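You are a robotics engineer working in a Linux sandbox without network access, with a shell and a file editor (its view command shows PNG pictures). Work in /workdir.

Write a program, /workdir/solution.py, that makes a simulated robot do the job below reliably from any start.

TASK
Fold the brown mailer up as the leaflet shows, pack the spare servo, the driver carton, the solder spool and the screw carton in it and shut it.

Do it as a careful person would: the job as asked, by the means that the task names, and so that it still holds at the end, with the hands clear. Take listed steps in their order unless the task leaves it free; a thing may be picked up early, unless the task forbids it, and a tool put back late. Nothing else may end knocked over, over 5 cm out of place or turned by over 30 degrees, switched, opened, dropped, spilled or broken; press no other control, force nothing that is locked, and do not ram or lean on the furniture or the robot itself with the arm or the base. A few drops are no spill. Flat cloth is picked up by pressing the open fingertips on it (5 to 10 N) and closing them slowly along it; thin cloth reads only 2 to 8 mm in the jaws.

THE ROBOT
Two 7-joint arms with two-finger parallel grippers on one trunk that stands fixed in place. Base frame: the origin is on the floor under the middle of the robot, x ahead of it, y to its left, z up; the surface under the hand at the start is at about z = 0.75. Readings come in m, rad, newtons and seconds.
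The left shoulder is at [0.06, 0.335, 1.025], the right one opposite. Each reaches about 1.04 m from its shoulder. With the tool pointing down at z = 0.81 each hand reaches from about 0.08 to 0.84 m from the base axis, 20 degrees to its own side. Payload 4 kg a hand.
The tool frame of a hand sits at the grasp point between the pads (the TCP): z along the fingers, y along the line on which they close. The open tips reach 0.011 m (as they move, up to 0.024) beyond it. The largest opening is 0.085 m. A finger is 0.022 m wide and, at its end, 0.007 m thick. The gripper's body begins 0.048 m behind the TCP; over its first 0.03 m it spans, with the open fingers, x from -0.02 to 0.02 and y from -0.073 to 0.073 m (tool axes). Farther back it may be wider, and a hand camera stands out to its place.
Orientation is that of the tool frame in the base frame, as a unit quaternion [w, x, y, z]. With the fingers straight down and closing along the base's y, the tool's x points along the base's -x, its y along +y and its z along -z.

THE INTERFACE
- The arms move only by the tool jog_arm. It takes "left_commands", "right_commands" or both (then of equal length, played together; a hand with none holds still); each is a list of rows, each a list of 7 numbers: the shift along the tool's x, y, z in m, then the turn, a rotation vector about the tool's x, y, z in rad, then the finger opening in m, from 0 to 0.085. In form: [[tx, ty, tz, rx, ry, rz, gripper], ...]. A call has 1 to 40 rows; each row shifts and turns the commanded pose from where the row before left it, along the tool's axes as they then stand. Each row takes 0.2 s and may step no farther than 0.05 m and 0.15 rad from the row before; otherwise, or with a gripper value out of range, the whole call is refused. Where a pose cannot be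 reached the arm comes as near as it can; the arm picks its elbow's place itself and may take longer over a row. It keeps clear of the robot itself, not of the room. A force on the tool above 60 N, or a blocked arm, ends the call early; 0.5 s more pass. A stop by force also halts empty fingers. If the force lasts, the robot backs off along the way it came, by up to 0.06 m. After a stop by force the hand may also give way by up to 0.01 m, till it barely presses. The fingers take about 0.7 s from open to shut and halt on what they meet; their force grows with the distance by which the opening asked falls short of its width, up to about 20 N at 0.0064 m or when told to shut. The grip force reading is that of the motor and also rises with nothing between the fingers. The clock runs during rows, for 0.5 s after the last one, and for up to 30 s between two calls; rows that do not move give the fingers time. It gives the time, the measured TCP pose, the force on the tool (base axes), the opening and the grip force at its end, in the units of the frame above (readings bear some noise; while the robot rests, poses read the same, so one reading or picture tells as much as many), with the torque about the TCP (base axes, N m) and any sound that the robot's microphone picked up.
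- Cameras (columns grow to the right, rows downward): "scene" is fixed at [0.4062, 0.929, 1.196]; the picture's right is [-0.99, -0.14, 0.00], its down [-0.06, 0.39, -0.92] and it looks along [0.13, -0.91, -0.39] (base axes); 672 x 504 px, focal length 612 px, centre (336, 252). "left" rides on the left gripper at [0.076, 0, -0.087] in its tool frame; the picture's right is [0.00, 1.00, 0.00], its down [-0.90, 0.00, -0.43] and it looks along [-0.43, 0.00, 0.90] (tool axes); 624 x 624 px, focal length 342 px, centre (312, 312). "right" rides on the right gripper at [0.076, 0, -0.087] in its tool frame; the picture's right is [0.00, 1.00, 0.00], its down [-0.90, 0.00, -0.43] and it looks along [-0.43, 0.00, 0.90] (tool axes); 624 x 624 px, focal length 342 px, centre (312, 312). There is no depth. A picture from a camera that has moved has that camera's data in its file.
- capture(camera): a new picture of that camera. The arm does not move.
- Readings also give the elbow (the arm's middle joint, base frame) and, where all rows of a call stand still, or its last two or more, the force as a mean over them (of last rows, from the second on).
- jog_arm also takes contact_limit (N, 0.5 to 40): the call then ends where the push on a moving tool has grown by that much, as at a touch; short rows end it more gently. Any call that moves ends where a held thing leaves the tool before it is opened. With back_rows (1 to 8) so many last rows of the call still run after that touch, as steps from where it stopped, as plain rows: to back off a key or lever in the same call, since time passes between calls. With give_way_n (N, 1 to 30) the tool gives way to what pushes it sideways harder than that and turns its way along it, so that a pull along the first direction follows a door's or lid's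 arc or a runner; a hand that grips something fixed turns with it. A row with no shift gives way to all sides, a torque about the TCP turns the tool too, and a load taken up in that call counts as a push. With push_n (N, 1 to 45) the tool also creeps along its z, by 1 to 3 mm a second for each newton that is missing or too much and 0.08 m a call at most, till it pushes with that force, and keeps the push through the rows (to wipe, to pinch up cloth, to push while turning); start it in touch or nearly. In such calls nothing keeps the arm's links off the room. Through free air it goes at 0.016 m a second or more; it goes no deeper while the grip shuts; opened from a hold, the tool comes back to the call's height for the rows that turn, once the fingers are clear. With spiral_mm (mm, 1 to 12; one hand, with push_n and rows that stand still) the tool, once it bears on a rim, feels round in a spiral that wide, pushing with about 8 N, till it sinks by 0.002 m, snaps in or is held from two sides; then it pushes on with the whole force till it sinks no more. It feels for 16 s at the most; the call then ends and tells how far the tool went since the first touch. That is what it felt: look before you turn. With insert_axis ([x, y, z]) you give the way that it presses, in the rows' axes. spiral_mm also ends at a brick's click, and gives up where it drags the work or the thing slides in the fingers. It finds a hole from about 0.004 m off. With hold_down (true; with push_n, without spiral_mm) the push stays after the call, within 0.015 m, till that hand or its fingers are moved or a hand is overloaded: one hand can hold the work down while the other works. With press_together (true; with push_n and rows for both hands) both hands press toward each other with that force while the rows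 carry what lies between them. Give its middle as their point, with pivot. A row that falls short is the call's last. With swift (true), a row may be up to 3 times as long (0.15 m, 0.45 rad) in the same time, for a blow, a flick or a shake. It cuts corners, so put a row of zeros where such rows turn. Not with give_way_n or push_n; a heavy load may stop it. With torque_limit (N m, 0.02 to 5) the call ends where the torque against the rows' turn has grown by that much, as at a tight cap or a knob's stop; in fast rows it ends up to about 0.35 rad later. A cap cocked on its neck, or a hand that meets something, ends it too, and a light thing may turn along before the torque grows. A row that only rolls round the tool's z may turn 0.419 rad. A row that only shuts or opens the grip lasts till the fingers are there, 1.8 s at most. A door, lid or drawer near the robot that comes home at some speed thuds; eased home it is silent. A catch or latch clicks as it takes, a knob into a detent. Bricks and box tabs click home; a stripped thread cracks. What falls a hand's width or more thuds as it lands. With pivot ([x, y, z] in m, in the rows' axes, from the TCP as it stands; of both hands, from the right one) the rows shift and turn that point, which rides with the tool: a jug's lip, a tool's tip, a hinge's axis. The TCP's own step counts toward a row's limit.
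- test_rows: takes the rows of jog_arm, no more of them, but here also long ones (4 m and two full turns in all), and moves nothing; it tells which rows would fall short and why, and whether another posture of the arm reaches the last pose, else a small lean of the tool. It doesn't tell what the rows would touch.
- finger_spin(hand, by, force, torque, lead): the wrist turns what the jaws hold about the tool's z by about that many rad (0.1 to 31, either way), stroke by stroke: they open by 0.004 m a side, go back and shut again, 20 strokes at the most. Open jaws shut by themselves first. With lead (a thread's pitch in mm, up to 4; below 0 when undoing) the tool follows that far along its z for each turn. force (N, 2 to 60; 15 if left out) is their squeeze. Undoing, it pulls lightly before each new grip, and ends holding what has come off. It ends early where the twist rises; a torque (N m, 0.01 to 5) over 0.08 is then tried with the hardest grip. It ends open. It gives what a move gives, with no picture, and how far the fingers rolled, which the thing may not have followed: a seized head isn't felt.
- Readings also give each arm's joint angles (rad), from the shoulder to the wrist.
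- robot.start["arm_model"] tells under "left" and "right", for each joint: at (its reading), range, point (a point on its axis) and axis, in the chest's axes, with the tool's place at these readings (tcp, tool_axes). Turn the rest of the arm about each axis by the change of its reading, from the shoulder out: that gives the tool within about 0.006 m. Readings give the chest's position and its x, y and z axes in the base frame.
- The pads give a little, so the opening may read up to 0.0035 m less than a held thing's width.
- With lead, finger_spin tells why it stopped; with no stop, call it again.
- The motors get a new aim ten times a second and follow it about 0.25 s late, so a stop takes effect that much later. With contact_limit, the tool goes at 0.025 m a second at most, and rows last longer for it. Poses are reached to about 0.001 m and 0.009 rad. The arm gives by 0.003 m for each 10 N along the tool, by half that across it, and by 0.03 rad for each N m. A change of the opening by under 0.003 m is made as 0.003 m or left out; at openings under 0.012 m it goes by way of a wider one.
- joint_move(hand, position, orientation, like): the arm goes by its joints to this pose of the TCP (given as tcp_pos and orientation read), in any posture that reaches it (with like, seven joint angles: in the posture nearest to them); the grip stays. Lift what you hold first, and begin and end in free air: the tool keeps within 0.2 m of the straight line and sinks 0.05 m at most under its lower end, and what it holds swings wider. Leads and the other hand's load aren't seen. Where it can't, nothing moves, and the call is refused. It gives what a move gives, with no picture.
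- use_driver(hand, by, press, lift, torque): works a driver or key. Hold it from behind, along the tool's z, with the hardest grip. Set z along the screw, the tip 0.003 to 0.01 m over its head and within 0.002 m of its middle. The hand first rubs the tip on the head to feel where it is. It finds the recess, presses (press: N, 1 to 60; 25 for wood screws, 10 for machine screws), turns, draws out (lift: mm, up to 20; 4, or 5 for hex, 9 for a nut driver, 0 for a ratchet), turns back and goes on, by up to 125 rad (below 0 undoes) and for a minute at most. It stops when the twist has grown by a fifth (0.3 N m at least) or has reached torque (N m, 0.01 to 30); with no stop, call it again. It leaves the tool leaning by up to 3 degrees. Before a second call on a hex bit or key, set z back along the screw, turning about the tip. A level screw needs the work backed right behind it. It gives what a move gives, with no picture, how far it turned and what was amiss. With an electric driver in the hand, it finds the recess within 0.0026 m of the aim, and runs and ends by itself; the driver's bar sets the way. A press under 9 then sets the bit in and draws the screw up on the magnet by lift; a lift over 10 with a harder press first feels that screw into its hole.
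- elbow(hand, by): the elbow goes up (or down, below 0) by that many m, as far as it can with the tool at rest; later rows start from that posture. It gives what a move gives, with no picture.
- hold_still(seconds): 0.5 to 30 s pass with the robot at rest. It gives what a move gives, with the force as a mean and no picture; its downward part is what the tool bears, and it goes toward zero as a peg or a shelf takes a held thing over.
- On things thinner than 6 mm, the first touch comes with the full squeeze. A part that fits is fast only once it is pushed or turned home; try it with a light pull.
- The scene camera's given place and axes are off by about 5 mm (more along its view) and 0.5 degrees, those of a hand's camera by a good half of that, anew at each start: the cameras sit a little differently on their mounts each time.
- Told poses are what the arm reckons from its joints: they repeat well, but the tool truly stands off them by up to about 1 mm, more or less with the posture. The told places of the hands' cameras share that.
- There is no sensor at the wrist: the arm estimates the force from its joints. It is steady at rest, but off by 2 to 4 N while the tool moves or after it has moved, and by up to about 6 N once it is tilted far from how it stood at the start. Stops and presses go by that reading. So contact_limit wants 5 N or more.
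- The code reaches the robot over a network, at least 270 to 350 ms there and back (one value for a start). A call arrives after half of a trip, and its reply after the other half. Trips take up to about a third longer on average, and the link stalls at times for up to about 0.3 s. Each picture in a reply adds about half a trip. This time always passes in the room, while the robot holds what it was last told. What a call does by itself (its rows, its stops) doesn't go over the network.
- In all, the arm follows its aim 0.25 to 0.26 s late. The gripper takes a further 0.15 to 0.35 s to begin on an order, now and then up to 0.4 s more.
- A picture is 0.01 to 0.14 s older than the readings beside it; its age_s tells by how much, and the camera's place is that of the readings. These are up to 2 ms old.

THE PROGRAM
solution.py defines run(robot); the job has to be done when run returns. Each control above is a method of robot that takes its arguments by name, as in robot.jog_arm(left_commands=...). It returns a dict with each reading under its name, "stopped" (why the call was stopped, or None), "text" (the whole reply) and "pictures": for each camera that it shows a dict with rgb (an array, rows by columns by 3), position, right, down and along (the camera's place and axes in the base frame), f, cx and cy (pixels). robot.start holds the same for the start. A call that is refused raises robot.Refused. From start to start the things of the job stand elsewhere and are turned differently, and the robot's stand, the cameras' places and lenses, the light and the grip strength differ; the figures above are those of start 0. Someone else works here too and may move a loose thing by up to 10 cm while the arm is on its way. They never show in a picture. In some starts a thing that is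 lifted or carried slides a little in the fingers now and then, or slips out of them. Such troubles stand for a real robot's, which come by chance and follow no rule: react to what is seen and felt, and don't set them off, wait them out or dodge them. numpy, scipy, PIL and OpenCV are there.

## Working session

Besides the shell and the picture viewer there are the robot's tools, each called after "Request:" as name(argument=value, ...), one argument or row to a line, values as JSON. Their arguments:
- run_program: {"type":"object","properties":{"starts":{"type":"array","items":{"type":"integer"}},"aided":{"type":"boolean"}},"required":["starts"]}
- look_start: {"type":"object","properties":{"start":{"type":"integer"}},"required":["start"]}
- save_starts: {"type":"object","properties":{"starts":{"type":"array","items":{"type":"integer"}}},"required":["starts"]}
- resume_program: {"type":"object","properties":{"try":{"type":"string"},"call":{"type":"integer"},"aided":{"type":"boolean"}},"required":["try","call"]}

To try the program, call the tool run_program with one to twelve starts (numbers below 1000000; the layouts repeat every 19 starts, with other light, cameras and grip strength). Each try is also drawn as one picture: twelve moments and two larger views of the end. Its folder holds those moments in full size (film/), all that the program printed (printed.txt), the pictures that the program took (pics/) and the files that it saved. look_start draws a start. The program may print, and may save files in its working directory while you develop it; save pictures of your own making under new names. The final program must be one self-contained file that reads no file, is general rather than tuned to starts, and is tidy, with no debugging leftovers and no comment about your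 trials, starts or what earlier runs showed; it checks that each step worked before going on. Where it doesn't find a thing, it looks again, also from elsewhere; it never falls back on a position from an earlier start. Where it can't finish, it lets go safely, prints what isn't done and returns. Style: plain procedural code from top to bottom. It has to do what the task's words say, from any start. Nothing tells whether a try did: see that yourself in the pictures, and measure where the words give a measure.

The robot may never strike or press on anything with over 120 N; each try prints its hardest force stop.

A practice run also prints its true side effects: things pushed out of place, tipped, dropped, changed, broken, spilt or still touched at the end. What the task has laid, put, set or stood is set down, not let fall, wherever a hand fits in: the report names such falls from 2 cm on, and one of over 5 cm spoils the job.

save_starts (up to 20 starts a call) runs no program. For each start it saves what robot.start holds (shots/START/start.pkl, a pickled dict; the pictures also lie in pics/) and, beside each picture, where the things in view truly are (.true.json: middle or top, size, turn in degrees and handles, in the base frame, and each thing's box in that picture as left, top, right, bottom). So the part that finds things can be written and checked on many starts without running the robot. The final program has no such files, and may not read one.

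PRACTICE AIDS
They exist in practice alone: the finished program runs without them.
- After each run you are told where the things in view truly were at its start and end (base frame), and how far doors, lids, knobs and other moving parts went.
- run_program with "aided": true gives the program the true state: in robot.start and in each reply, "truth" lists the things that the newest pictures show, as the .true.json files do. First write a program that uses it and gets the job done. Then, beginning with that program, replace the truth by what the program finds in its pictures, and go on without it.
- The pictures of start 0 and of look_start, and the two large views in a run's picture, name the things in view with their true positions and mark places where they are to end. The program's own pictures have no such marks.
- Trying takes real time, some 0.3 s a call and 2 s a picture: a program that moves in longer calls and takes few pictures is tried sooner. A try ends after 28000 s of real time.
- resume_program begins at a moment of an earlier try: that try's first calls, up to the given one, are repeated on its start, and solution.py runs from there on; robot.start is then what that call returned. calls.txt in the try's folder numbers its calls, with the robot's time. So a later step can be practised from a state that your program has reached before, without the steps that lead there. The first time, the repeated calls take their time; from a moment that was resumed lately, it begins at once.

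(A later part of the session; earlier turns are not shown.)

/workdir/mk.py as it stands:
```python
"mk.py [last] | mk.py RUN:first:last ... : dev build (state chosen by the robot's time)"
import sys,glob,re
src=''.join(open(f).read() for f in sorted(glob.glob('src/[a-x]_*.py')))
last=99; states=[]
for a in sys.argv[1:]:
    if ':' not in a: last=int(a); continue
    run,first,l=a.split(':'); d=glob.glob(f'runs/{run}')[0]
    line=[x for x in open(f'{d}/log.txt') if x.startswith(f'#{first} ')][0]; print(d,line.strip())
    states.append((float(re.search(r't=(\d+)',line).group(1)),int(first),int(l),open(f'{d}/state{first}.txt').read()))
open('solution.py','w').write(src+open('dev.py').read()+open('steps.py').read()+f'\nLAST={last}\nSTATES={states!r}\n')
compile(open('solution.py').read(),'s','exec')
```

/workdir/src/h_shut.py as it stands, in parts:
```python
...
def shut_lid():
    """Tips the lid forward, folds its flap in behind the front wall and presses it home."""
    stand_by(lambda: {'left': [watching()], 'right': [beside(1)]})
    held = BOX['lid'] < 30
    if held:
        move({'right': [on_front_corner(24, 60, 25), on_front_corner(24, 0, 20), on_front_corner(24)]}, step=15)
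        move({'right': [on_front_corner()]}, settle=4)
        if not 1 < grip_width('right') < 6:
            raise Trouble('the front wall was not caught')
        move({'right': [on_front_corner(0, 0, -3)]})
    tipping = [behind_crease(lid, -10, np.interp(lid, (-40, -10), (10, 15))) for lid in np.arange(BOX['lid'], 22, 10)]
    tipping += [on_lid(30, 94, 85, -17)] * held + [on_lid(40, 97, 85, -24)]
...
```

```bash
cd /workdir && wc -l src/*.py && cat src/a_head.py src/c_move.py
```

```text
  121 src/a_head.py
  155 src/b_vis.py
  148 src/c_move.py
  150 src/d_survey.py
  118 src/e_place.py
  355 src/f_fold.py
  152 src/g_pack.py
   74 src/h_shut.py
   79 src/x_run.py
 1352 total
"""Fold the brown mailer, pack four spares in it and shut it.

Lengths are in mm and angles in degrees. The mailer's own frame has u along its
long side, v toward the lid and z up; it is worked on with the lid away from the robot.
"""
import re

import cv2
import numpy as np
from scipy.optimize import least_squares
from scipy.sparse import csr_matrix
from scipy.sparse.csgraph import dijkstra
from scipy.spatial.transform import Rotation

TABLE = 750.0
UP = np.array([0.0, 0.0, 1.0])
HANDS = ('left', 'right')

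S = {}          # robot, newest reply, commanded poses, camera corrections, table map
BOX = {}        # the mailer: x, y, yaw and the angle of each crease
LOOSE = {}      # creases that stand free, each with its least and greatest likely angle


# ---------------------------------------------------------------- geometry

def sincos(deg):
    return np.sin(np.radians(deg)), np.cos(np.radians(deg))


def rot(axis, deg):
    x, y, z = np.asarray(axis, float) / np.linalg.norm(axis)
    k = np.array([[0, -z, y], [z, 0, -x], [-y, x, 0]])
    s, c = sincos(deg)
    return np.eye(3) + s * k + (1 - c) * k @ k


def frame(z, x):
    z = np.asarray(z, float) / np.linalg.norm(z)
    x = np.asarray(x, float) - z * (z @ x)
    x /= np.linalg.norm(x)
    return np.column_stack([x, np.cross(z, x), z])


def wrap(deg):
    return (deg + 180) % 360 - 180


def box_frame(box=BOX):
    return np.array([box['x'], box['y'], TABLE]), rot(UP, box['yaw'])


# ---------------------------------------------------------------- the blank

def mirrored(points, su, sv=1):
    return np.array(points, float) * (su, sv)


def both_halves(points):
    return np.vstack([mirrored(points, 1), mirrored(points, -1)[::-1]])


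def blank_panels():
    """Each panel's parent, a point on its crease, the crease's axis and the flat outline."""
    ear = [(80, 57.5), (126.5, 57.5), (130.3, 60), (130.3, 94.5), (104.5, 108.5), (80, 109.5)]
    wing = [(72, 115), (85, 119), (97, 127), (107, 137), (116, 151), (121, 165.5), (121, 193), (72, 211)]
    inner = [(148, 52), (204.8, 49), (204.8, 37), (208, 37), (208, 20), (204.8, 20)]
    panels = {
        'base': (None, None, None, both_halves([(83, -54), (83, 54)])),
        'front': ('base', (0, -54), (-1, 0),
                  both_halves([(4, -102), (10, -107), (11, -112), (81.5, -112), (81.5, -54)])),
        'back': ('base', (0, 54), (1, 0), both_halves([(81.5, 54), (81.5, 112)])),
        'lid': ('back', (0, 112), (1, 0), both_halves([(73.5, 112), (73.5, 216.5)])),
        'flap': ('lid', (0, 216.5), (1, 0),
                 both_halves([(68, 216.5), (68, 248), (65.3, 258), (58, 265.3), (48, 268.2)])),
    }
    for side in (-1, 1):
        axis = (0, -side)
        panels['front ear', side] = ('front', (side * 80, 0), axis, mirrored(ear, side, -1))
        panels['back ear', side] = ('back', (side * 80, 0), axis, mirrored(ear, side))
        panels['outer', side] = ('base', (side * 83, 0), axis,
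                                 mirrored([(83, -55.5), (141, -55.5), (141, 55.5), (83, 55.5)], side))
        panels['top', side] = (('outer', side), (side * 141, 0), axis,
                               mirrored([(141, -53), (148, -53), (148, 53), (141, 53)], side))
        panels['inner', side] = (('top', side), (side * 148, 0), axis,
                                 np.vstack([mirrored(inner, side), mirrored(inner, side, -1)[::-1]]))
        panels['wing', side] = ('lid', (side * 72, 0), axis, mirrored(wing, side))
    return panels


def along_outline(outline, pitch):
    """Points along a closed outline, and the outline's direction at each."""
    points, ways = [], []
    for a, b in zip(outline, np.roll(outline, -1, 0)):
        length = np.linalg.norm(b - a)
        n = int(round(length / pitch))
        points += [a + (b - a) * (k + 0.5) / n for k in range(n)]
        ways += [(b - a) / length] * n
    return np.array(points), np.array(ways)


def slab(outline, z0, z1):
    """Corners, rim points and points a little farther along the rim of an upright prism."""
    points, ways = along_outline(outline, 6)
    return [np.vstack([np.c_[p, np.full(len(p), z)] for z in (z0, z1)])
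            for p in (np.asarray(outline, float), points, points + ways)]


PANELS = blank_panels()
SLABS = {name: slab(panel[3], 0, 3) for name, panel in PANELS.items()}


def mailer_shape(box):
    """The slabs of all panels in the base frame."""
    origin, axes = box_frame(box)
    placed = {'base': (axes, origin)}
    for name, (parent, point, axis, _) in list(PANELS.items())[1:]:
        R, t = placed[parent]
        p, turn = np.array([*point, 1.5]), rot((*axis, 0), box[name])
        placed[name] = (R @ turn, t + R @ (p - turn @ p))
    return [[part @ R.T + t for part in SLABS[name]] for name, (R, t) in placed.items()]


# ---------------------------------------------------------------- moving
# A pose is (TCP position, tool axes, finger opening) in the base frame.

DOWN = frame((0, 0, -1), (-1, 0, 0))
FIRST_AZIMUTH = {'left': 150, 'right': -140}    # each wrist turns its camera one full turn on from here
SHOULDERS = {'left': np.array([60, 335]), 'right': np.array([60, -335])}
TO_FRONT, TO_BACK = (0, -1, 0), (0, 1, 0)


class Trouble(Exception):
    """Something that keeps the job from going on."""


def tip_reach(opening):
    return np.sqrt(57.5 ** 2 - (opening / 2 - 5.5) ** 2) - 33.4


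def table_pose(x, y, height, opening=0, azimuth=180):
    """Fingers straight down, their tips at a height over the table."""
    return np.array([x, y, TABLE + height + tip_reach(opening)]), rot(UP, azimuth - 180) @ DOWN, opening


def pose(tip, camera, fingers=(0, 0, -1), opening=0):
    """From the point between the fingertips, the camera's side and the fingers' way, in the mailer's frame."""
    origin, axes = box_frame()
    tool = axes @ frame(fingers, camera)
    return origin + axes @ tip - tool[:, 2] * tip_reach(opening), tool, opening


def leaning(du, dv, deg):
    """The fingers' way when the hand leans toward (du, dv)."""
    s, c = sincos(deg)
    return -du * s, -dv * s, -c


def shifted(start, by=(0, 0, 0), opening=None):
    return start[0] + box_frame()[1] @ by, start[1], start[2] if opening is None else opening


def grip_width(hand):
    return 1000 * S['reply'][hand + '_grip_width']


def measured(hand):
    w, x, y, z = S['reply'][hand + '_orientation']
    return 1000 * np.array(S['reply'][hand + '_tcp_pos']), Rotation.from_quat([x, y, z, w]).as_matrix()


def fingertips(hand):
    """Where the point between the fingertips truly is, in the mailer's frame."""
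    origin, axes = box_frame()
    place, tool = measured(hand)
    return (place + tool[:, 2] * tip_reach(grip_width(hand)) - origin) @ axes


def lean_and_azimuth(hand, tool):
    axis = np.cross(-UP, tool[:, 2])
    lean = axis / max(np.linalg.norm(axis), 1e-12) * np.arctan2(np.linalg.norm(axis), -tool[2, 2])
    x, y, _ = Rotation.from_rotvec(-lean).apply(tool[:, 0])
    return lean, (np.degrees(np.arctan2(y, x)) - FIRST_AZIMUTH[hand]) % 360 + FIRST_AZIMUTH[hand]


def rows_needed(hand, a, b, step, turn):
    (lean_a, azimuth_a), (lean_b, azimuth_b) = (lean_and_azimuth(hand, p[1]) for p in (a, b))
    if abs(azimuth_b - azimuth_a) < 30:
        angle = 1.05 * np.degrees(Rotation.from_matrix(a[1].T @ b[1]).magnitude())
    else:
        angle = np.degrees(np.linalg.norm(lean_b - lean_a)) + abs(azimuth_b - azimuth_a)
    return int(np.ceil(max(1, np.linalg.norm(b[0] - a[0]) / step, angle / turn) - 1e-6))


def between(hand, a, b, t):
    (lean_a, azimuth_a), (lean_b, azimuth_b) = (lean_and_azimuth(hand, p[1]) for p in (a, b))
    tool = (Rotation.from_rotvec(lean_a + (lean_b - lean_a) * t).as_matrix()
            @ rot(UP, azimuth_a + (azimuth_b - azimuth_a) * t - 180) @ DOWN)
    return a[0] + (b[0] - a[0]) * t, tool, a[2] + (b[2] - a[2]) * t


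def row_between(a, b):
    return [*map(float, (b[0] - a[0]) @ a[1] / 1000), *map(float, Rotation.from_matrix(a[1].T @ b[1]).as_rotvec()),
            float(np.clip(b[2] / 1000, 0, 0.085))]


def take_reply(reply):
    S['reply'] = reply


def keep_elbow_in():
    """A wall stands close on the right, so the right elbow is lifted back where it has swung outward."""
    place, tool = measured('right')
    wrist = (place - 334 * tool[:, 2])[:2] - SHOULDERS['right']
    elbow = 1000 * np.array(S['reply']['right_elbow'][:2]) - SHOULDERS['right']
    swung = np.linalg.det([elbow, wrist]) / np.linalg.norm(wrist)
    if swung > 25 and elbow[1] < 65 and np.linalg.norm(S['reply']['right_ft_force']) < 7:
        take_reply(S['robot'].elbow(hand='right', by=0.2))


def rows_per_call(right_track):
    """So few that the right elbow cannot swing past its shoulder unnoticed."""
    track = [S['aim']['right']] + right_track
    swing = np.cumsum([rows_needed('right', a, b, 5, 1) for a, b in zip(track, track[1:])])
    return min([40, *np.flatnonzero(swing > max(25, (1000 * S['reply']['right_elbow'][1] + 350) / 3))])


def move(paths, step=35, turn=7.4, settle=0, patience=8):
    """Takes each hand through its list of poses, the hands keeping time with each other."""
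    tracks = {hand: [S['aim'][hand]] for hand in paths}
    for k in range(max(map(len, paths.values()))):
        legs = {hand: (tracks[hand][-1], path[min(k, len(path) - 1)]) for hand, path in paths.items()}
        n = max(rows_needed(hand, *leg, step, turn) for hand, leg in legs.items())
        for hand, leg in legs.items():
            tracks[hand] += [between(hand, *leg, (i + 1) / n) for i in range(n)]
    tracks = {hand: track[1:] + track[-1:] * settle for hand, track in tracks.items()}
    while any(tracks.values()):
        count = rows_per_call(tracks.get('right', []))
        batch = {hand: [S['aim'][hand]] + track[:count] for hand, track in tracks.items()}
        take_reply(S['robot'].jog_arm(**{hand + '_commands': list(map(row_between, part, part[1:]))
                                         for hand, part in batch.items()}))
        text, stopped = S['reply']['text'], S['reply']['stopped']
        short = re.findall(r'(left|right) hand out of reach.*?short by ([\d.]+) m', text)
        row = re.search(r'row (\d+)', text) if stopped or short else None
        done = min(int(row.group(1)) if row else count, max(map(len, tracks.values())))
        S['aim'].update({hand: track[done - 1] for hand, track in tracks.items()})
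        rest = {hand: [S['aim'][hand]] + tracks.get(hand, [])[done:] for hand in HANDS}
        for hand in HANDS if stopped else dict(short):
            S['aim'][hand] = (*measured(hand), S['aim'][hand][2])
        if stopped and 'left the tool' not in stopped:
            raise Trouble('a move was stopped: ' + stopped)
        if any(float(metres) > 0.02 or patience == 0 for _, metres in short):
            raise Trouble('a pose is out of reach')
        keep_elbow_in()
        if short and not stopped:
            rest = {hand: path[1:] for hand, path in rest.items() if path[1:]}
        if (stopped or short) and rest:
            return move(rest, step, min(1.1 * turn, 8.4), patience=patience - 1)
        tracks = {hand: track[done:] for hand, track in tracks.items()}


def wait(seconds):
    take_reply(S['robot'].hold_still(seconds=seconds))


def raised(hand, height, opening=None):
    """The hand's aim, lifted straight up till the fingertips are at least that high over the table."""
    place, tool, width = S['aim'][hand]
    return shifted(S['aim'][hand], UP * max(0, TABLE + height - place[2] - tool[2, 2] * tip_reach(width)), opening)
```

```bash
cd /workdir && sed -i "s/held = BOX\['lid'\] < 30/held = bool(BOX['lid'] < 30)/" src/h_shut.py && python3 mk.py 054_start14:7:7 054_start4:13:13 && cat dev.py && cat src/x_run.py src/g_pack.py
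```

```text
runs/054_start14 #7 lock the right side wall and fold the right wing call 186 t=454
runs/054_start4 #13 shut the lid call 313 t=714

# ======== DEV ONLY ========
import pickle, zlib, base64, time, json, traceback
np.set_printoptions(suppress=True, precision=1, linewidth=200)
_LOG = open('log.txt', 'w'); _T = {}; _N = [0]
def log(*a): print(*a, file=_LOG, flush=True)
_KEY = {'front':'front wall','back':'back wall','lid':'lid','flap':'tuck flap','outer':'outer wall','top':'wall top','inner':'inner wall','wing':'lid wing','front ear':'front ear','back ear':'back ear'}
def _tname(k): return 'brown mailer '+(_KEY[k] if isinstance(k,str) else ('left ' if k[1]<0 else 'right ')+_KEY[k[0]])
def _short(n): return 'LID' if n.endswith(' lid') else ''.join(w[0] for w in n.split()[2:]).upper()
_LAST={}
def _truth():
    m=_T.get('brown mailer'); s=''
    if m and 'x' in BOX:
        d=(np.array([BOX['x'],BOX['y'],750])-1000*np.array(m['centre']))@box_frame()[1]
        s=f"err {d[0]:.1f},{d[1]:.1f},{wrap(BOX['yaw']-m['yaw']):.1f}"+(f" tilt{m['tilt']}" if m['tilt']>1 else '')
    now={_short(n):round(t['now']) for n,t in sorted(_T.items()) if 'now' in t and n.startswith('brown')}
    s+=' | '+' '.join(f'{k}={v}' for k,v in now.items() if abs(v-_LAST.get(k,0))>1)
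    _LAST.update({k:v for k,v in now.items() if abs(v-_LAST.get(k,0))>1})
    return s
class _Robot:
    def __init__(s,r): s.r=r; s.start=r.start; s.Refused=r.Refused
    def __getattr__(s,n):
        def f(**k):
            r=getattr(s.r,n)(**k); _N[0]+=1
            _T.update({t['name']:t for t in r.get('truth',[])})
            if n=='jog_arm':
                ex=[l for l in r['text'].split('\n') if not l.startswith(('left_','right_','chest','time','left joints','right joints','hardest','stops so'))]
                if ex and 'contact_limit' not in k: log(f'   !!{_N[0]}',' | '.join(ex).replace('; the commanded pose is now the measured one','').replace('the held thing left the tool','LTT')[:200])
                if r['right_elbow'][1]<-0.335: log('   ELBOW',_N[0],r['right_elbow'])
            if n=='elbow': log(f"   lift{_N[0]} {k['hand']} {S['reply'][k['hand']+'_elbow'][1]:.2f}>{r[k['hand']+'_elbow'][1]:.2f} dt{r['time']-S['reply']['time']:.1f} Fz",*[f"{S['reply'][h+'_ft_force'][2]:.0f}>{r[h+'_ft_force'][2]:.0f}" for h in HANDS])
            return r
        return f
_Q=[]
_fit=fit_mailer
def fit_mailer(v,c):
    q=_fit(v,c); _Q.append(round(q,2))
    if len(_Q)==1:
        ims=[]
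        for view in v:
            im=np.uint8(view['rgb'][...,::-1]).copy(); sh=mailer_shape(BOX); i,t,n,seen=edge_matches(view,sh,2.5,'card'); P=project(view,rim_points(sh))
            good=set(i[np.abs(((P[i]-t)*n).sum(1))<1.5]) if len(i) else set()
            for j in seen: cv2.circle(im,tuple(map(int,P[j].round())),2,(0,200,0) if j in good else (0,0,255),-1)
            ims.append(im)
        cv2.imwrite(f'look{_N[0]:03d}.jpg',np.hstack(ims))
    return q
_look=look
def look(creases=None,hands=HANDS):
    _Q.clear(); _T.clear()
    try: r=_look(creases,hands)
    finally:
        log(f" look@{_N[0]} q{max(_Q or [0])} ({BOX['x']:.0f},{BOX['y']:.0f},{BOX['yaw']:.0f})"+('' if locals().get('r') else ' MOVED'),' '.join(f"{_short(_tname(k))}~{BOX.get(k,0):.0f}" for k in {**LOOSE,**(creases or {})}),_truth())
    return r
_press=press
def press(h,*a):
    _press(h,*a); log('  press',h,S['reply'][h+'_ft_force']@box_frame()[1],fingertips(h))
_kink=kink_edge
def kink_edge(h,*a):
    _kink(h,*a); log('  kinked',*[f"{fingertips(h)} F{S['reply'][h+'_ft_force']@box_frame()[1]}" for h in HANDS])
_gw=grip_width
def grip_width(h):
    import sys
    f=sys._getframe(1).f_code.co_name
    if f not in('back_off','raise_back_wall','fingertips','peek','<listcomp>','put_in') and not(f=='take_hold' and 2<_gw(h)<4): log(f'  g {f} {_gw(h):.1f}')
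    return _gw(h)
def peek(tag='',cams=('scene',)):
    for c in cams: S['robot'].capture(camera=c)
    log(' peek',tag,_truth(),*[f"{h[0]}:{fingertips(h)} F{np.array(S['reply'][h+'_ft_force'])@box_frame()[1]} g{grip_width(h):.1f}" for h in HANDS])
_move=move; _PK=[]
def move(paths,*a,**k):
    import sys
    _move(paths,*a,**k)
    f=sys._getframe(1)
    if f.f_code.co_name in _PK: peek(f'{f.f_code.co_name[:6]}{f.f_lineno-f.f_code.co_firstlineno}',_CAMS)
_CAMS=['scene']
_fs=find_spare
def find_spare(view,name,near,radius,*a):
    r=_fs(view,name,near,radius,*a); t=_T.get(name); s='none'
    if r and t:
        A=rot(UP,t['yaw'])[:2,:2]; e=(r['middle']-1000*np.array(t['centre'][:2]))@A
        s=f"err{e} yaw{(np.degrees(np.arctan2(*r['axis'][::-1]))-t['yaw']+90)%180-90:.0f} L{r['length']:.0f} m{int(r['marked'])} f{r['floor']}"
    if t and (radius==80 or not r): s+=f" true{(1000*np.array(t['centre'])-box_frame()[0])@box_frame()[1]} {t['yaw']:.0f} tilt{t['tilt']}"
    log(f'  {name[:6]}@{_N[0]} r{radius}',s); return r
_lo=lower
def lower(h,*a):
    r=_lo(h,*a); log(f'  lower {r:.1f}',S['reply'][h+'_ft_force']); return r
_rec=recover
def recover(c):
    log('TROUBLE',_N[0],traceback.format_exc().strip().split('\n')[-1][:120])
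    try: peek('trouble',('scene',))
    except Exception as e: log(' nopeek',e)
    _rec(c); _NREC[0]+=1
    if _NREC[0]>=MAXREC: raise RuntimeError('enough')
_NREC=[0]; MAXREC=5
def _wrap(k,st):
    def f(*a):
        s={k:v for k,v in S.items() if k not in('robot','reply')}
        s['loose']=dict(LOOSE)
        if 'room' in s: s['room']=np.clip(np.round(s['room']),-120,120).astype(np.int8)
        import os
        if not os.path.exists(f'state{k}.txt'):
            open(f'state{k}.txt','wb').write(base64.b64encode(zlib.compress(pickle.dumps((s,dict(BOX),_N[0])))))
        log(f"#{k} {st[0]} call {_N[0]} t={S['reply']['time']:.0f}")
        st[2](*a)
        if k==0: log(' edge',S['edge'],_truth())
    return (st[0],st[1],f,*st[3:])
def run(robot):
    S.update(robot=_Robot(robot), reply=robot.start); BOX.update(dict.fromkeys(PANELS,0))
    global LAST; FIRST=0
    if STATES and robot.start['time']>1:
        _,FIRST,LAST,STATE=min(STATES,key=lambda s:abs(s[0]-robot.start['time']))
        s,b,_N[0]=pickle.loads(zlib.decompress(base64.b64decode(STATE))); LOOSE.update(s.pop('loose',{})); S.update(s); BOX.update(b); S['room']=S['room'].astype(np.float32)
    try:
        left=work_through([_wrap(k,st) for k,st in enumerate(list_steps())][FIRST:LAST+1])
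        log('END t=',S['reply']['time'],'LEFT' if left else '',[s[0] for s in left][:1])
        exec(AFTER)
    except Exception as e:
        log('FAIL',_N[0],traceback.format_exc()[-500:] if not isinstance(e,RuntimeError) else e); print('FAIL',e)


# ---------------------------------------------------------------- the job

def back_off():
    """Sets down what is carried, frees both hands, the upper one first, and takes them up over the mailer."""
    S['aim'] = {hand: (*measured(hand), aim[2]) for hand, aim in S['aim'].items()}
    if S.pop('carrying', False) and grip_width('right') > 12:
        lower('right', shifted(S['aim']['right'], UP * -fingertips('right')[2]))
    for hand in sorted(HANDS, key=lambda hand: -fingertips(hand)[2]):
        place, tool, opening = S['aim'][hand]
        if grip_width(hand) > opening + 1:
            opening = min(85, grip_width(hand) + 14)
            move({hand: [(place, tool, opening)]}, settle=4)
        if fingertips(hand)[2] < 220:
            move({hand: [(place - 60 * tool[:, 2], tool, opening)]}, step=15)
    move({hand: [raised(hand, 240)] for hand in HANDS})
    move({hand: [table_pose(*path[0][0][:2], 240, 85, lean_and_azimuth(hand, S['aim'][hand][1])[1])] + path
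          for hand, path in overhead().items()}, settle=1)


def recover(creases):
    """Clears the hands after a trouble and sees how the mailer stands now."""
    for _ in range(3):
        try:
            if 'room' in S:
                back_off()
                look(creases)
            return
        except (Trouble, S['robot'].Refused):
            continue


def list_steps():
    """Each step in words, the creases that it may leave half done, and the call that does it."""
    steps = [('find the flat mailer', {}, survey),
             ('slide it to where there is room', {}, place_blank),
             ('fold up the front wall', {'front': (0, 110)}, fold_front_wall),
             ('fold up the back wall', {'back': (0, 110), 'lid': (-20, 60), 'flap': (0, 90)}, fold_back_wall)]
    for side, hand in zip((-1, 1), HANDS):
        ears = {(ear, side): (-28, 92) for ear in ('front ear', 'back ear')}
        steps.append((f'fold in the {hand} ears', ears, while_held, side, fold_ears))
    return steps + [
        ('lock the left side wall', {('outer', -1): (0, 90)}, while_held, -1, roll_side),
        ('lock the right side wall and fold the right wing', {('outer', 1): (0, 90), ('wing', 1): (0, 95)},
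         while_held, 1, roll_side, fold_wing),
        ('fold the left wing and the tuck flap', {('wing', -1): (0, 95), 'lid': (-60, 10), 'flap': (0, 75)},
         while_held, -1, fold_wing, lean_lid_back),
        *[(f'pack the {name}', {}, pack, name) for name in SPARES],
        ('shut the lid', {'lid': (-49, 91), 'flap': (30, 110)}, shut_lid)]


def work_through(steps):
    """Does the steps in order, trying again after a trouble. Returns those that are left."""
    troubles = 0
    for _ in range(40):
        if not steps or troubles == 4:
            break
        words, creases, step, *details = steps[0]
        try:
            step(*details)
            steps, troubles = steps[1:], 0
        except (Trouble, S['robot'].Refused) as trouble:
            print(f'While trying to {words}: {trouble}')
            troubles += 1
            recover(creases)
        for side in filter(has_sprung, (-1, 1)):
            del LOOSE['outer', side]
            steps.insert(0, ('lock a side wall again', {('outer', side): (0, 90)}, while_held, side, roll_side))
    return steps


def run(robot):
    for table in (S, BOX, LOOSE):
        table.clear()
    S.update(robot=robot, reply=robot.start)
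    BOX.update(dict.fromkeys(PANELS, 0))
    left_over = work_through(list_steps())
    print('Not done: ' + '; '.join(step[0] for step in left_over) if left_over else 'The mailer is folded, packed and shut.')


# ---------------------------------------------------------------- packing

# Each spare's length and height, and its place in the mailer.
SPARES = {'spare servo': (54, 20, (-28, 24)), 'driver carton': (50, 17, (-30, -17)),
          'solder spool': (40, 18, (30, 23)), 'screw carton': (48, 17, (30, -17))}
BOARD = 6
SEARCH_POSTS = [(400, -130), (490, -130), (340, -190), (420, 20)]


def spare_colours(view, name):
    """The pixels of a spare's bright mark, those of all its colours, and those of the picking board."""
    red, green, blue = np.moveaxis(np.log(view['rgb'] + 4), 2, 0)
    a, b, tint = red - green, blue - green, view['warmth'] - S['table warmth'][view['hand']]
    light = green - np.percentile(green, 80)
    marks = {'spare servo': (a > 0.12) & (b > 0.25), 'driver carton': (a > 0.6) & (b > -0.3),
             'solder spool': (a < -0.55) & (b < -0.3), 'screw carton': (a < -0.25) & (b > 0.2)}
    label = cv2.morphologyEx(np.uint8(marks['screw carton']), cv2.MORPH_CLOSE, np.ones((45, 45))) > 0
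    bodies = {'spare servo': (light < -0.75) & (np.abs(a) < 0.2) & (tint < 0.1),
              'driver carton': (light > -0.45) & (tint < -0.05) & (a > -0.15) & (b < 0.1) & ~label}
    return marks[name], marks[name] | bodies.get(name, False), (a < -0.3) & (np.abs(b + 0.08) < 0.15)


def find_spare(view, name, near, radius, floor=BOARD):
    """The likeliest patch of a spare's colours: its middle, long axis, length and what it lies on."""
    xs, ys = (c + np.arange(-radius, radius, 1.0) for c in near)
    mark, body, board = (top_view(view, np.float32(mask), xs, ys, TABLE + floor + SPARES[name][1]) > 0.5
                         for mask in spare_colours(view, name))
    body = cv2.morphologyEx(np.uint8(body & (xs > S['edge'])[:, None]), cv2.MORPH_CLOSE, np.ones((3, 3)))
    patches = []
    for outline in cv2.findContours(body, cv2.RETR_EXTERNAL, cv2.CHAIN_APPROX_SIMPLE)[0]:
        if 25 < max(cv2.minAreaRect(outline)[1]) < 78:
            patch = cv2.fillConvexPoly(np.zeros_like(body), cv2.convexHull(outline), 1)
            away = np.linalg.norm(np.argwhere(patch).mean(0) - radius)
            if (patch & body).sum() > 350:
                patches.append((away - 1000 * ((patch & mark).sum() > 80), len(patches), patch))
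    if not patches:
        return None
    rank, _, patch = min(patches)
    _, sides, turn = cv2.minAreaRect(np.float32(np.argwhere(patch & mark if rank < 0 else patch)))
    axes = rot(UP, turn + 90 * (sides[0] > sides[1]))[:2, :2]
    low, high = np.percentile(np.argwhere(patch) @ axes, (0.3, 99.7), axis=0)
    around = cv2.dilate(patch, np.ones((17, 17))) > patch
    return {'middle': axes @ (low + high) / 2 + (xs[0], ys[0]), 'axis': axes[:, 1], 'length': (high - low)[1] + 1,
            'marked': rank < 0, 'floor': BOARD * (board[around].mean() > 0.3)}


def in_mailer(point):
    origin, axes = box_frame()
    return (np.abs((point - origin[:2]) @ axes[:2, :2]) < (75, 53)).all()


def over_slot(u, v, z, lean=0, opening=0, width=0):
    """Over a place in the mailer, leaning toward its middle so that the knuckles clear the side wall."""
    place, tool, _ = pose((u, v, z), TO_FRONT, leaning(-np.sign(u), 0, lean), width or opening)
    return place, tool, opening


def watching():
    """The left hand, out of the way, with all of the mailer in its camera's view."""
    return pose((-195, -45, 130), (1, 0, 0), leaning(-1, 0, 42))


def is_packed(name):
    stand_by(lambda: {'left': [watching()], 'right': [raised('right', 110), over_slot(0, 20, 150, opening=85)]})
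    spare = find_spare(take_view('right'), name, (BOX['x'], BOX['y']), 80, 3)
    return spare is not None and in_mailer(spare['middle'])


def locate_spare(name):
    """Looks for a spare on the table, from several places if need be, and then from right above it."""
    for trusting in (False, True):
        for post in SEARCH_POSTS:
            move({'right': [raised('right', 130), table_pose(*post, 300, 85)]}, settle=1)
            spare = find_spare(take_view('right'), name, S.get(name, post), 330)
            if spare is None or not (spare['marked'] or trusting) or in_mailer(spare['middle']):
                continue
            move({'right': [table_pose(*(spare['middle'] + (76, 0)), 130, 85)]}, settle=1)
            spare = find_spare(take_view('right'), name, spare['middle'], 150)
            if spare is not None and not in_mailer(spare['middle']):
                S[name] = spare['middle']
                return spare
    raise Trouble(f'the {name} was not found')


def lower(hand, goal, newtons=6):
    """Goes straight to a pose unless it touches something first. Tells by how much it fell short."""
    start = S['aim'][hand]
    track = [between(hand, start, goal, t) for t in np.linspace(0, 1, 1 + rows_needed(hand, start, goal, 5, 3))]
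    take_reply(S['robot'].jog_arm(**{hand + '_commands': list(map(row_between, track, track[1:]))}, contact_limit=newtons))
    S['aim'][hand] = goal
    if S['reply']['stopped'] or 'out of reach' in S['reply']['text']:
        S['aim'] = {hand: (*measured(hand), aim[2]) for hand, aim in S['aim'].items()}
    return np.linalg.norm(S['aim'][hand][0] - goal[0])


def pick_up(name):
    """Takes a spare by its ends. Tells how high over its underside the fingertips are, or None."""
    length, height, _ = SPARES[name]
    seen_before = S.get(name, np.inf)
    spare = locate_spare(name)
    axis = (0, 1) if name == 'solder spool' and spare['marked'] else spare['axis']
    azimuth = (np.degrees(np.arctan2(axis[1], axis[0])) + 70) % 180 + 20

    def at(z, opening=length + 14):
        return (*table_pose(*spare['middle'], spare['floor'] + z, length, azimuth)[:2], opening)

    move({'right': [at(110), at(height + 22)]}, settle=1)
    if np.linalg.norm(spare['middle'] - seen_before) > 4:
        again = find_spare(take_view('right'), name, spare['middle'], 60, spare['floor'])
        if again is None or np.linalg.norm(again['middle'] - spare['middle']) > 9:
            return None
    short = lower('right', at(8))
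    if short < 4:
        move({'right': [at(8 + short, 0)]}, settle=5)
        if grip_width('right') > 12:
            return 8 + short
    move({'right': [at(8 + short)] * 4 + [at(60)]})


def put_in(name, grip_height):
    """Carries the held spare over the side wall and sets it down by touch."""
    u, v = SPARES[name][2]
    width = grip_width('right')

    def at(u, v, z, lean=8, opening=0):
        return over_slot(u, v, z, lean, opening, width)

    look(hands=['left'])
    for path in ([raised('right', 55)], [raised('right', 85), at(170, -20, 85, 0)], [at(u, -15, 85, 0), at(u, v, 80), at(u, v, 58)]):
        move({'right': path}, step=30)
        if grip_width('right') < 12:
            return
    lower('right', at(u, v, grip_height + width / 14))
    move({'right': [shifted(S['aim']['right'], opening=width + 5)]}, settle=4)
    move({'right': [at(0.7 * u, v, 70, 8, width + 5), at(0.7 * u, -15, 110, 0, width + 5)]})


def pack(name):
    move({'left': [watching()]})
    if name in S and is_packed(name):
        return
    for _ in range(5):
        grip_height = pick_up(name)
        if grip_height is not None:
            S['carrying'] = True
            put_in(name, grip_height)
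            S['carrying'] = False
            if is_packed(name):
                return
    raise Trouble(f'the {name} could not be put in')
```

Request:
resume_program(
  try="054_start4",
  call=313,
  aided=true,
)

```text
start 4: the program ran to its end; ended at 767 s after 29 calls; force stops 0; side effects: none; picture: runs/058_start4/film.png
truly, at the start (base frame, m): brown mailer middle [0.403, 0.151, 0.751], turned -27.0 degrees; spare servo middle [0.276, -0.123, 0.766], turned 18.0 degrees; brown mailer inside top [0.405, 0.154, 0.753], turned -27.0 degrees; driver carton middle [0.356, -0.097, 0.764], turned 18.0 degrees; solder spool middle [0.303, -0.208, 0.765], turned 18.0 degrees; screw carton middle [0.383, -0.183, 0.764], turned 18.0 degrees; orange t-shirt middle [0.615, -0.414, 0.789], its own corners (two of the hem, then the upper outer ends) [[0.62, -0.333, 0.756], [0.638, -0.409, 0.755], [0.517, -0.43, 0.755], [0.688, -0.353, 0.757]], the middle of its top edge [0.562, -0.506, 0.756], 17% lying open; brown mailer back wall middle [0.441, 0.224, 0.751], turned to -0.0 degrees (shut 90.0, open 0.0); shirt tub middle [0.605, -0.405, 0.79], turned 180.0 degrees; brown mailer left back ear middle [0.348, 0.271, 0.751], turned to 0.0 degrees (shut 90.0, open 0.0); picking board middle [0.329, -0.153, 0.753], turned 18.0 degrees; brown mailer left outer wall middle [0.303, 0.202, 0.751], turned to -0.0 degrees (shut 90.0, open 0.0); brown mailer right back ear middle [0.533, 0.176, 0.751], turned to 0.0 degrees (shut 90.0, open 0.0); brown mailer lid middle [0.479, 0.297, 0.751], turned to -0.0 degrees (shut 90.0, open 0.0); brown mailer right outer wall middle [0.503, 0.099, 0.751], turned to -0.0 degrees (shut 90.0, open 0.0);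 brown mailer front wall middle [0.365, 0.077, 0.751], turned to 0.0 degrees (shut 90.0, open 0.0)
truly, at the end (base frame, m): brown mailer right wall top middle [0.384, 0.093, 0.81], turned to 78.4 degrees (shut 90.0, open 0.0); brown mailer left wall top middle [0.379, 0.253, 0.81], turned to 80.5 degrees (shut 90.0, open 0.0); brown mailer right front ear middle [0.354, 0.092, 0.78], turned to 89.5 degrees (shut 90.0, open 0.0); brown mailer right outer wall middle [0.384, 0.089, 0.781], turned to 89.6 degrees (shut 90.0, open 0.0); brown mailer left outer wall middle [0.379, 0.256, 0.781], turned to 89.6 degrees (shut 90.0, open 0.0); brown mailer right inner wall middle [0.384, 0.096, 0.782], turned to 100.7 degrees (shut 90.0, open 0.0); brown mailer right lid wing middle [0.385, 0.104, 0.786], turned to 97.6 degrees (shut 90.0, open 0.0); brown mailer left inner wall middle [0.379, 0.249, 0.782], turned to 98.7 degrees (shut 90.0, open 0.0); brown mailer left lid wing middle [0.38, 0.242, 0.786], turned to 98.2 degrees (shut 90.0, open 0.0); brown mailer lid middle [0.382, 0.173, 0.807], turned to 91.2 degrees (shut 90.0, open 0.0); picking board middle [0.329, -0.153, 0.753], turned 18.0 degrees; brown mailer front wall middle [0.327, 0.171, 0.78], turned to 89.1 degrees (shut 90.0, open 0.0); brown mailer tuck flap middle [0.33, 0.171, 0.779], turned to 88.4 degrees (shut 90.0, open 0.0); brown mailer back wall middle [0.435, 0.174, 0.781], turned to 91.3 degrees (shut 90.0, open 0.0); mailer leaflet middle [0.759, 0.108, 0.883], turned -92.0 degrees
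truly, parts that move: brown mailer back wall turns from 90 (shut) to 0 (open) degrees: -0 at the start, -0 to 91.3 on the way, 91.3 at the end; brown mailer left back ear turns from 90 (shut) to 0 (open) degrees: 0 at the start, 0 to 89.5 on the way, 89.5 at the end; brown mailer left outer wall turns from 90 (shut) to 0 (open) degrees: -0 at the start, -0 to 89.6 on the way, 89.6 at the end; brown mailer right back ear turns from 90 (shut) to 0 (open) degrees: 0 at the start, 0 to 89.5 on the way, 89.5 at the end; brown mailer lid turns from 90 (shut) to 0 (open) degrees: -0 at the start, -38.2 to 91.2 on the way, 91.2 at the end; brown mailer right outer wall turns from 90 (shut) to 0 (open) degrees: -0 at the start, -0 to 89.6 on the way, 89.6 at the end; brown mailer front wall turns from 90 (shut) to 0 (open) degrees: 0 at the start, 0 to 90.2 on the way, 89.1 at the end; brown mailer tuck flap turns from 90 (shut) to 0 (open) degrees: 52.1 at the start, 51.9 to 115.7 on the way, 88.4 at the end
```

Request:
resume_program(
  try="054_start14",
  call=186,
  aided=true,
)

```text
start 14: the program ran to its end; ended at 555 s after 47 calls; force stops 0; side effects: none; picture: runs/059_start14/film.png
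truly, at the start (base frame, m): brown mailer middle [0.359, 0.238, 0.751], turned -83.0 degrees; spare servo middle [0.445, -0.059, 0.766], turned -85.0 degrees; brown mailer inside top [0.363, 0.238, 0.753], turned -83.0 degrees; driver carton middle [0.452, -0.142, 0.764], turned -85.0 degrees; solder spool middle [0.355, -0.066, 0.765], turned -85.0 degrees; screw carton middle [0.362, -0.15, 0.764], turned -85.0 degrees; brown mailer back wall middle [0.441, 0.248, 0.751], turned to -0.0 degrees (shut 90.0, open 0.0); brown mailer lid middle [0.522, 0.259, 0.751], turned to -0.0 degrees (shut 90.0, open 0.0); brown mailer left lid wing middle [0.511, 0.351, 0.751], turned to 0.0 degrees (shut 90.0, open 0.0); brown mailer left back ear middle [0.427, 0.351, 0.751], turned to 0.0 degrees (shut 90.0, open 0.0); brown mailer right lid wing middle [0.534, 0.166, 0.751], turned to 0.0 degrees (shut 90.0, open 0.0); brown mailer right back ear middle [0.453, 0.145, 0.751], turned to 0.0 degrees (shut 90.0, open 0.0); brown mailer tuck flap middle [0.599, 0.268, 0.751], turned to -0.0 degrees (shut 90.0, open 0.0); brown mailer left outer wall middle [0.345, 0.349, 0.751], turned to -0.0 degrees (shut 90.0, open 0.0); brown mailer right outer wall middle [0.373, 0.126, 0.751], turned to -0.0 degrees (shut 90.0, open 0.0); brown mailer left wall top middle [0.34, 0.382, 0.751], turned to 0.0 degrees (shut 90.0, open 0.0)
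truly, at the end (base frame, m): brown mailer middle [0.378, 0.316, 0.751], turned -90.0 degrees; spare servo middle [0.445, -0.059, 0.766], turned -85.0 degrees; brown mailer inside top [0.382, 0.316, 0.753], turned -90.0 degrees; driver carton middle [0.452, -0.142, 0.764], turned -85.0 degrees; solder spool middle [0.355, -0.066, 0.765], turned -85.0 degrees; screw carton middle [0.362, -0.15, 0.764], turned -85.0 degrees; brown mailer left lid wing middle [0.446, 0.409, 0.862], turned to 1.3 degrees (shut 90.0, open 0.0); brown mailer right lid wing middle [0.427, 0.247, 0.865], turned to 99.1 degrees (shut 90.0, open 0.0); brown mailer right wall top middle [0.379, 0.236, 0.81], turned to 79.1 degrees (shut 90.0, open 0.0); brown mailer left wall top middle [0.378, 0.396, 0.81], turned to 79.1 degrees (shut 90.0, open 0.0); brown mailer right front ear middle [0.348, 0.236, 0.779], turned to 89.5 degrees (shut 90.0, open 0.0); brown mailer left front ear middle [0.348, 0.396, 0.779], turned to 89.5 degrees (shut 90.0, open 0.0); brown mailer right outer wall middle [0.379, 0.232, 0.781], turned to 89.6 degrees (shut 90.0, open 0.0); brown mailer left outer wall middle [0.378, 0.399, 0.781], turned to 89.6 degrees (shut 90.0, open 0.0); brown mailer right inner wall middle [0.379, 0.239, 0.782], turned to 100.1 degrees (shut 90.0, open 0.0); brown mailer left inner wall middle [0.378, 0.392, 0.782], turned to 100.1 degrees (shut 90.0, open 0.0)
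truly, parts that move: brown mailer back wall turns from 90 (shut) to 0 (open) degrees: -0 at the start, -0 to 91.3 on the way, 82.9 at the end; brown mailer lid turns from 90 (shut) to 0 (open) degrees: -0 at the start, -3.6 to 6.4 on the way, -1.1 at the end; brown mailer left lid wing turns from 90 (shut) to 0 (open) degrees: 0 at the start, 0 to 1.4 on the way, 1.3 at the end; brown mailer left back ear turns from 90 (shut) to 0 (open) degrees: 0 at the start, 0 to 89.5 on the way, 89.5 at the end; brown mailer right lid wing turns from 90 (shut) to 0 (open) degrees: 0 at the start, 0 to 172 on the way, 99.1 at the end; brown mailer right back ear turns from 90 (shut) to 0 (open) degrees: 0 at the start, 0 to 90.1 on the way, 89.5 at the end; brown mailer tuck flap turns from 90 (shut) to 0 (open) degrees: -0 at the start, -0 to 5.2 on the way, 4.8 at the end; brown mailer left outer wall turns from 90 (shut) to 0 (open) degrees: -0 at the start, -0 to 89.7 on the way, 89.6 at the end
```

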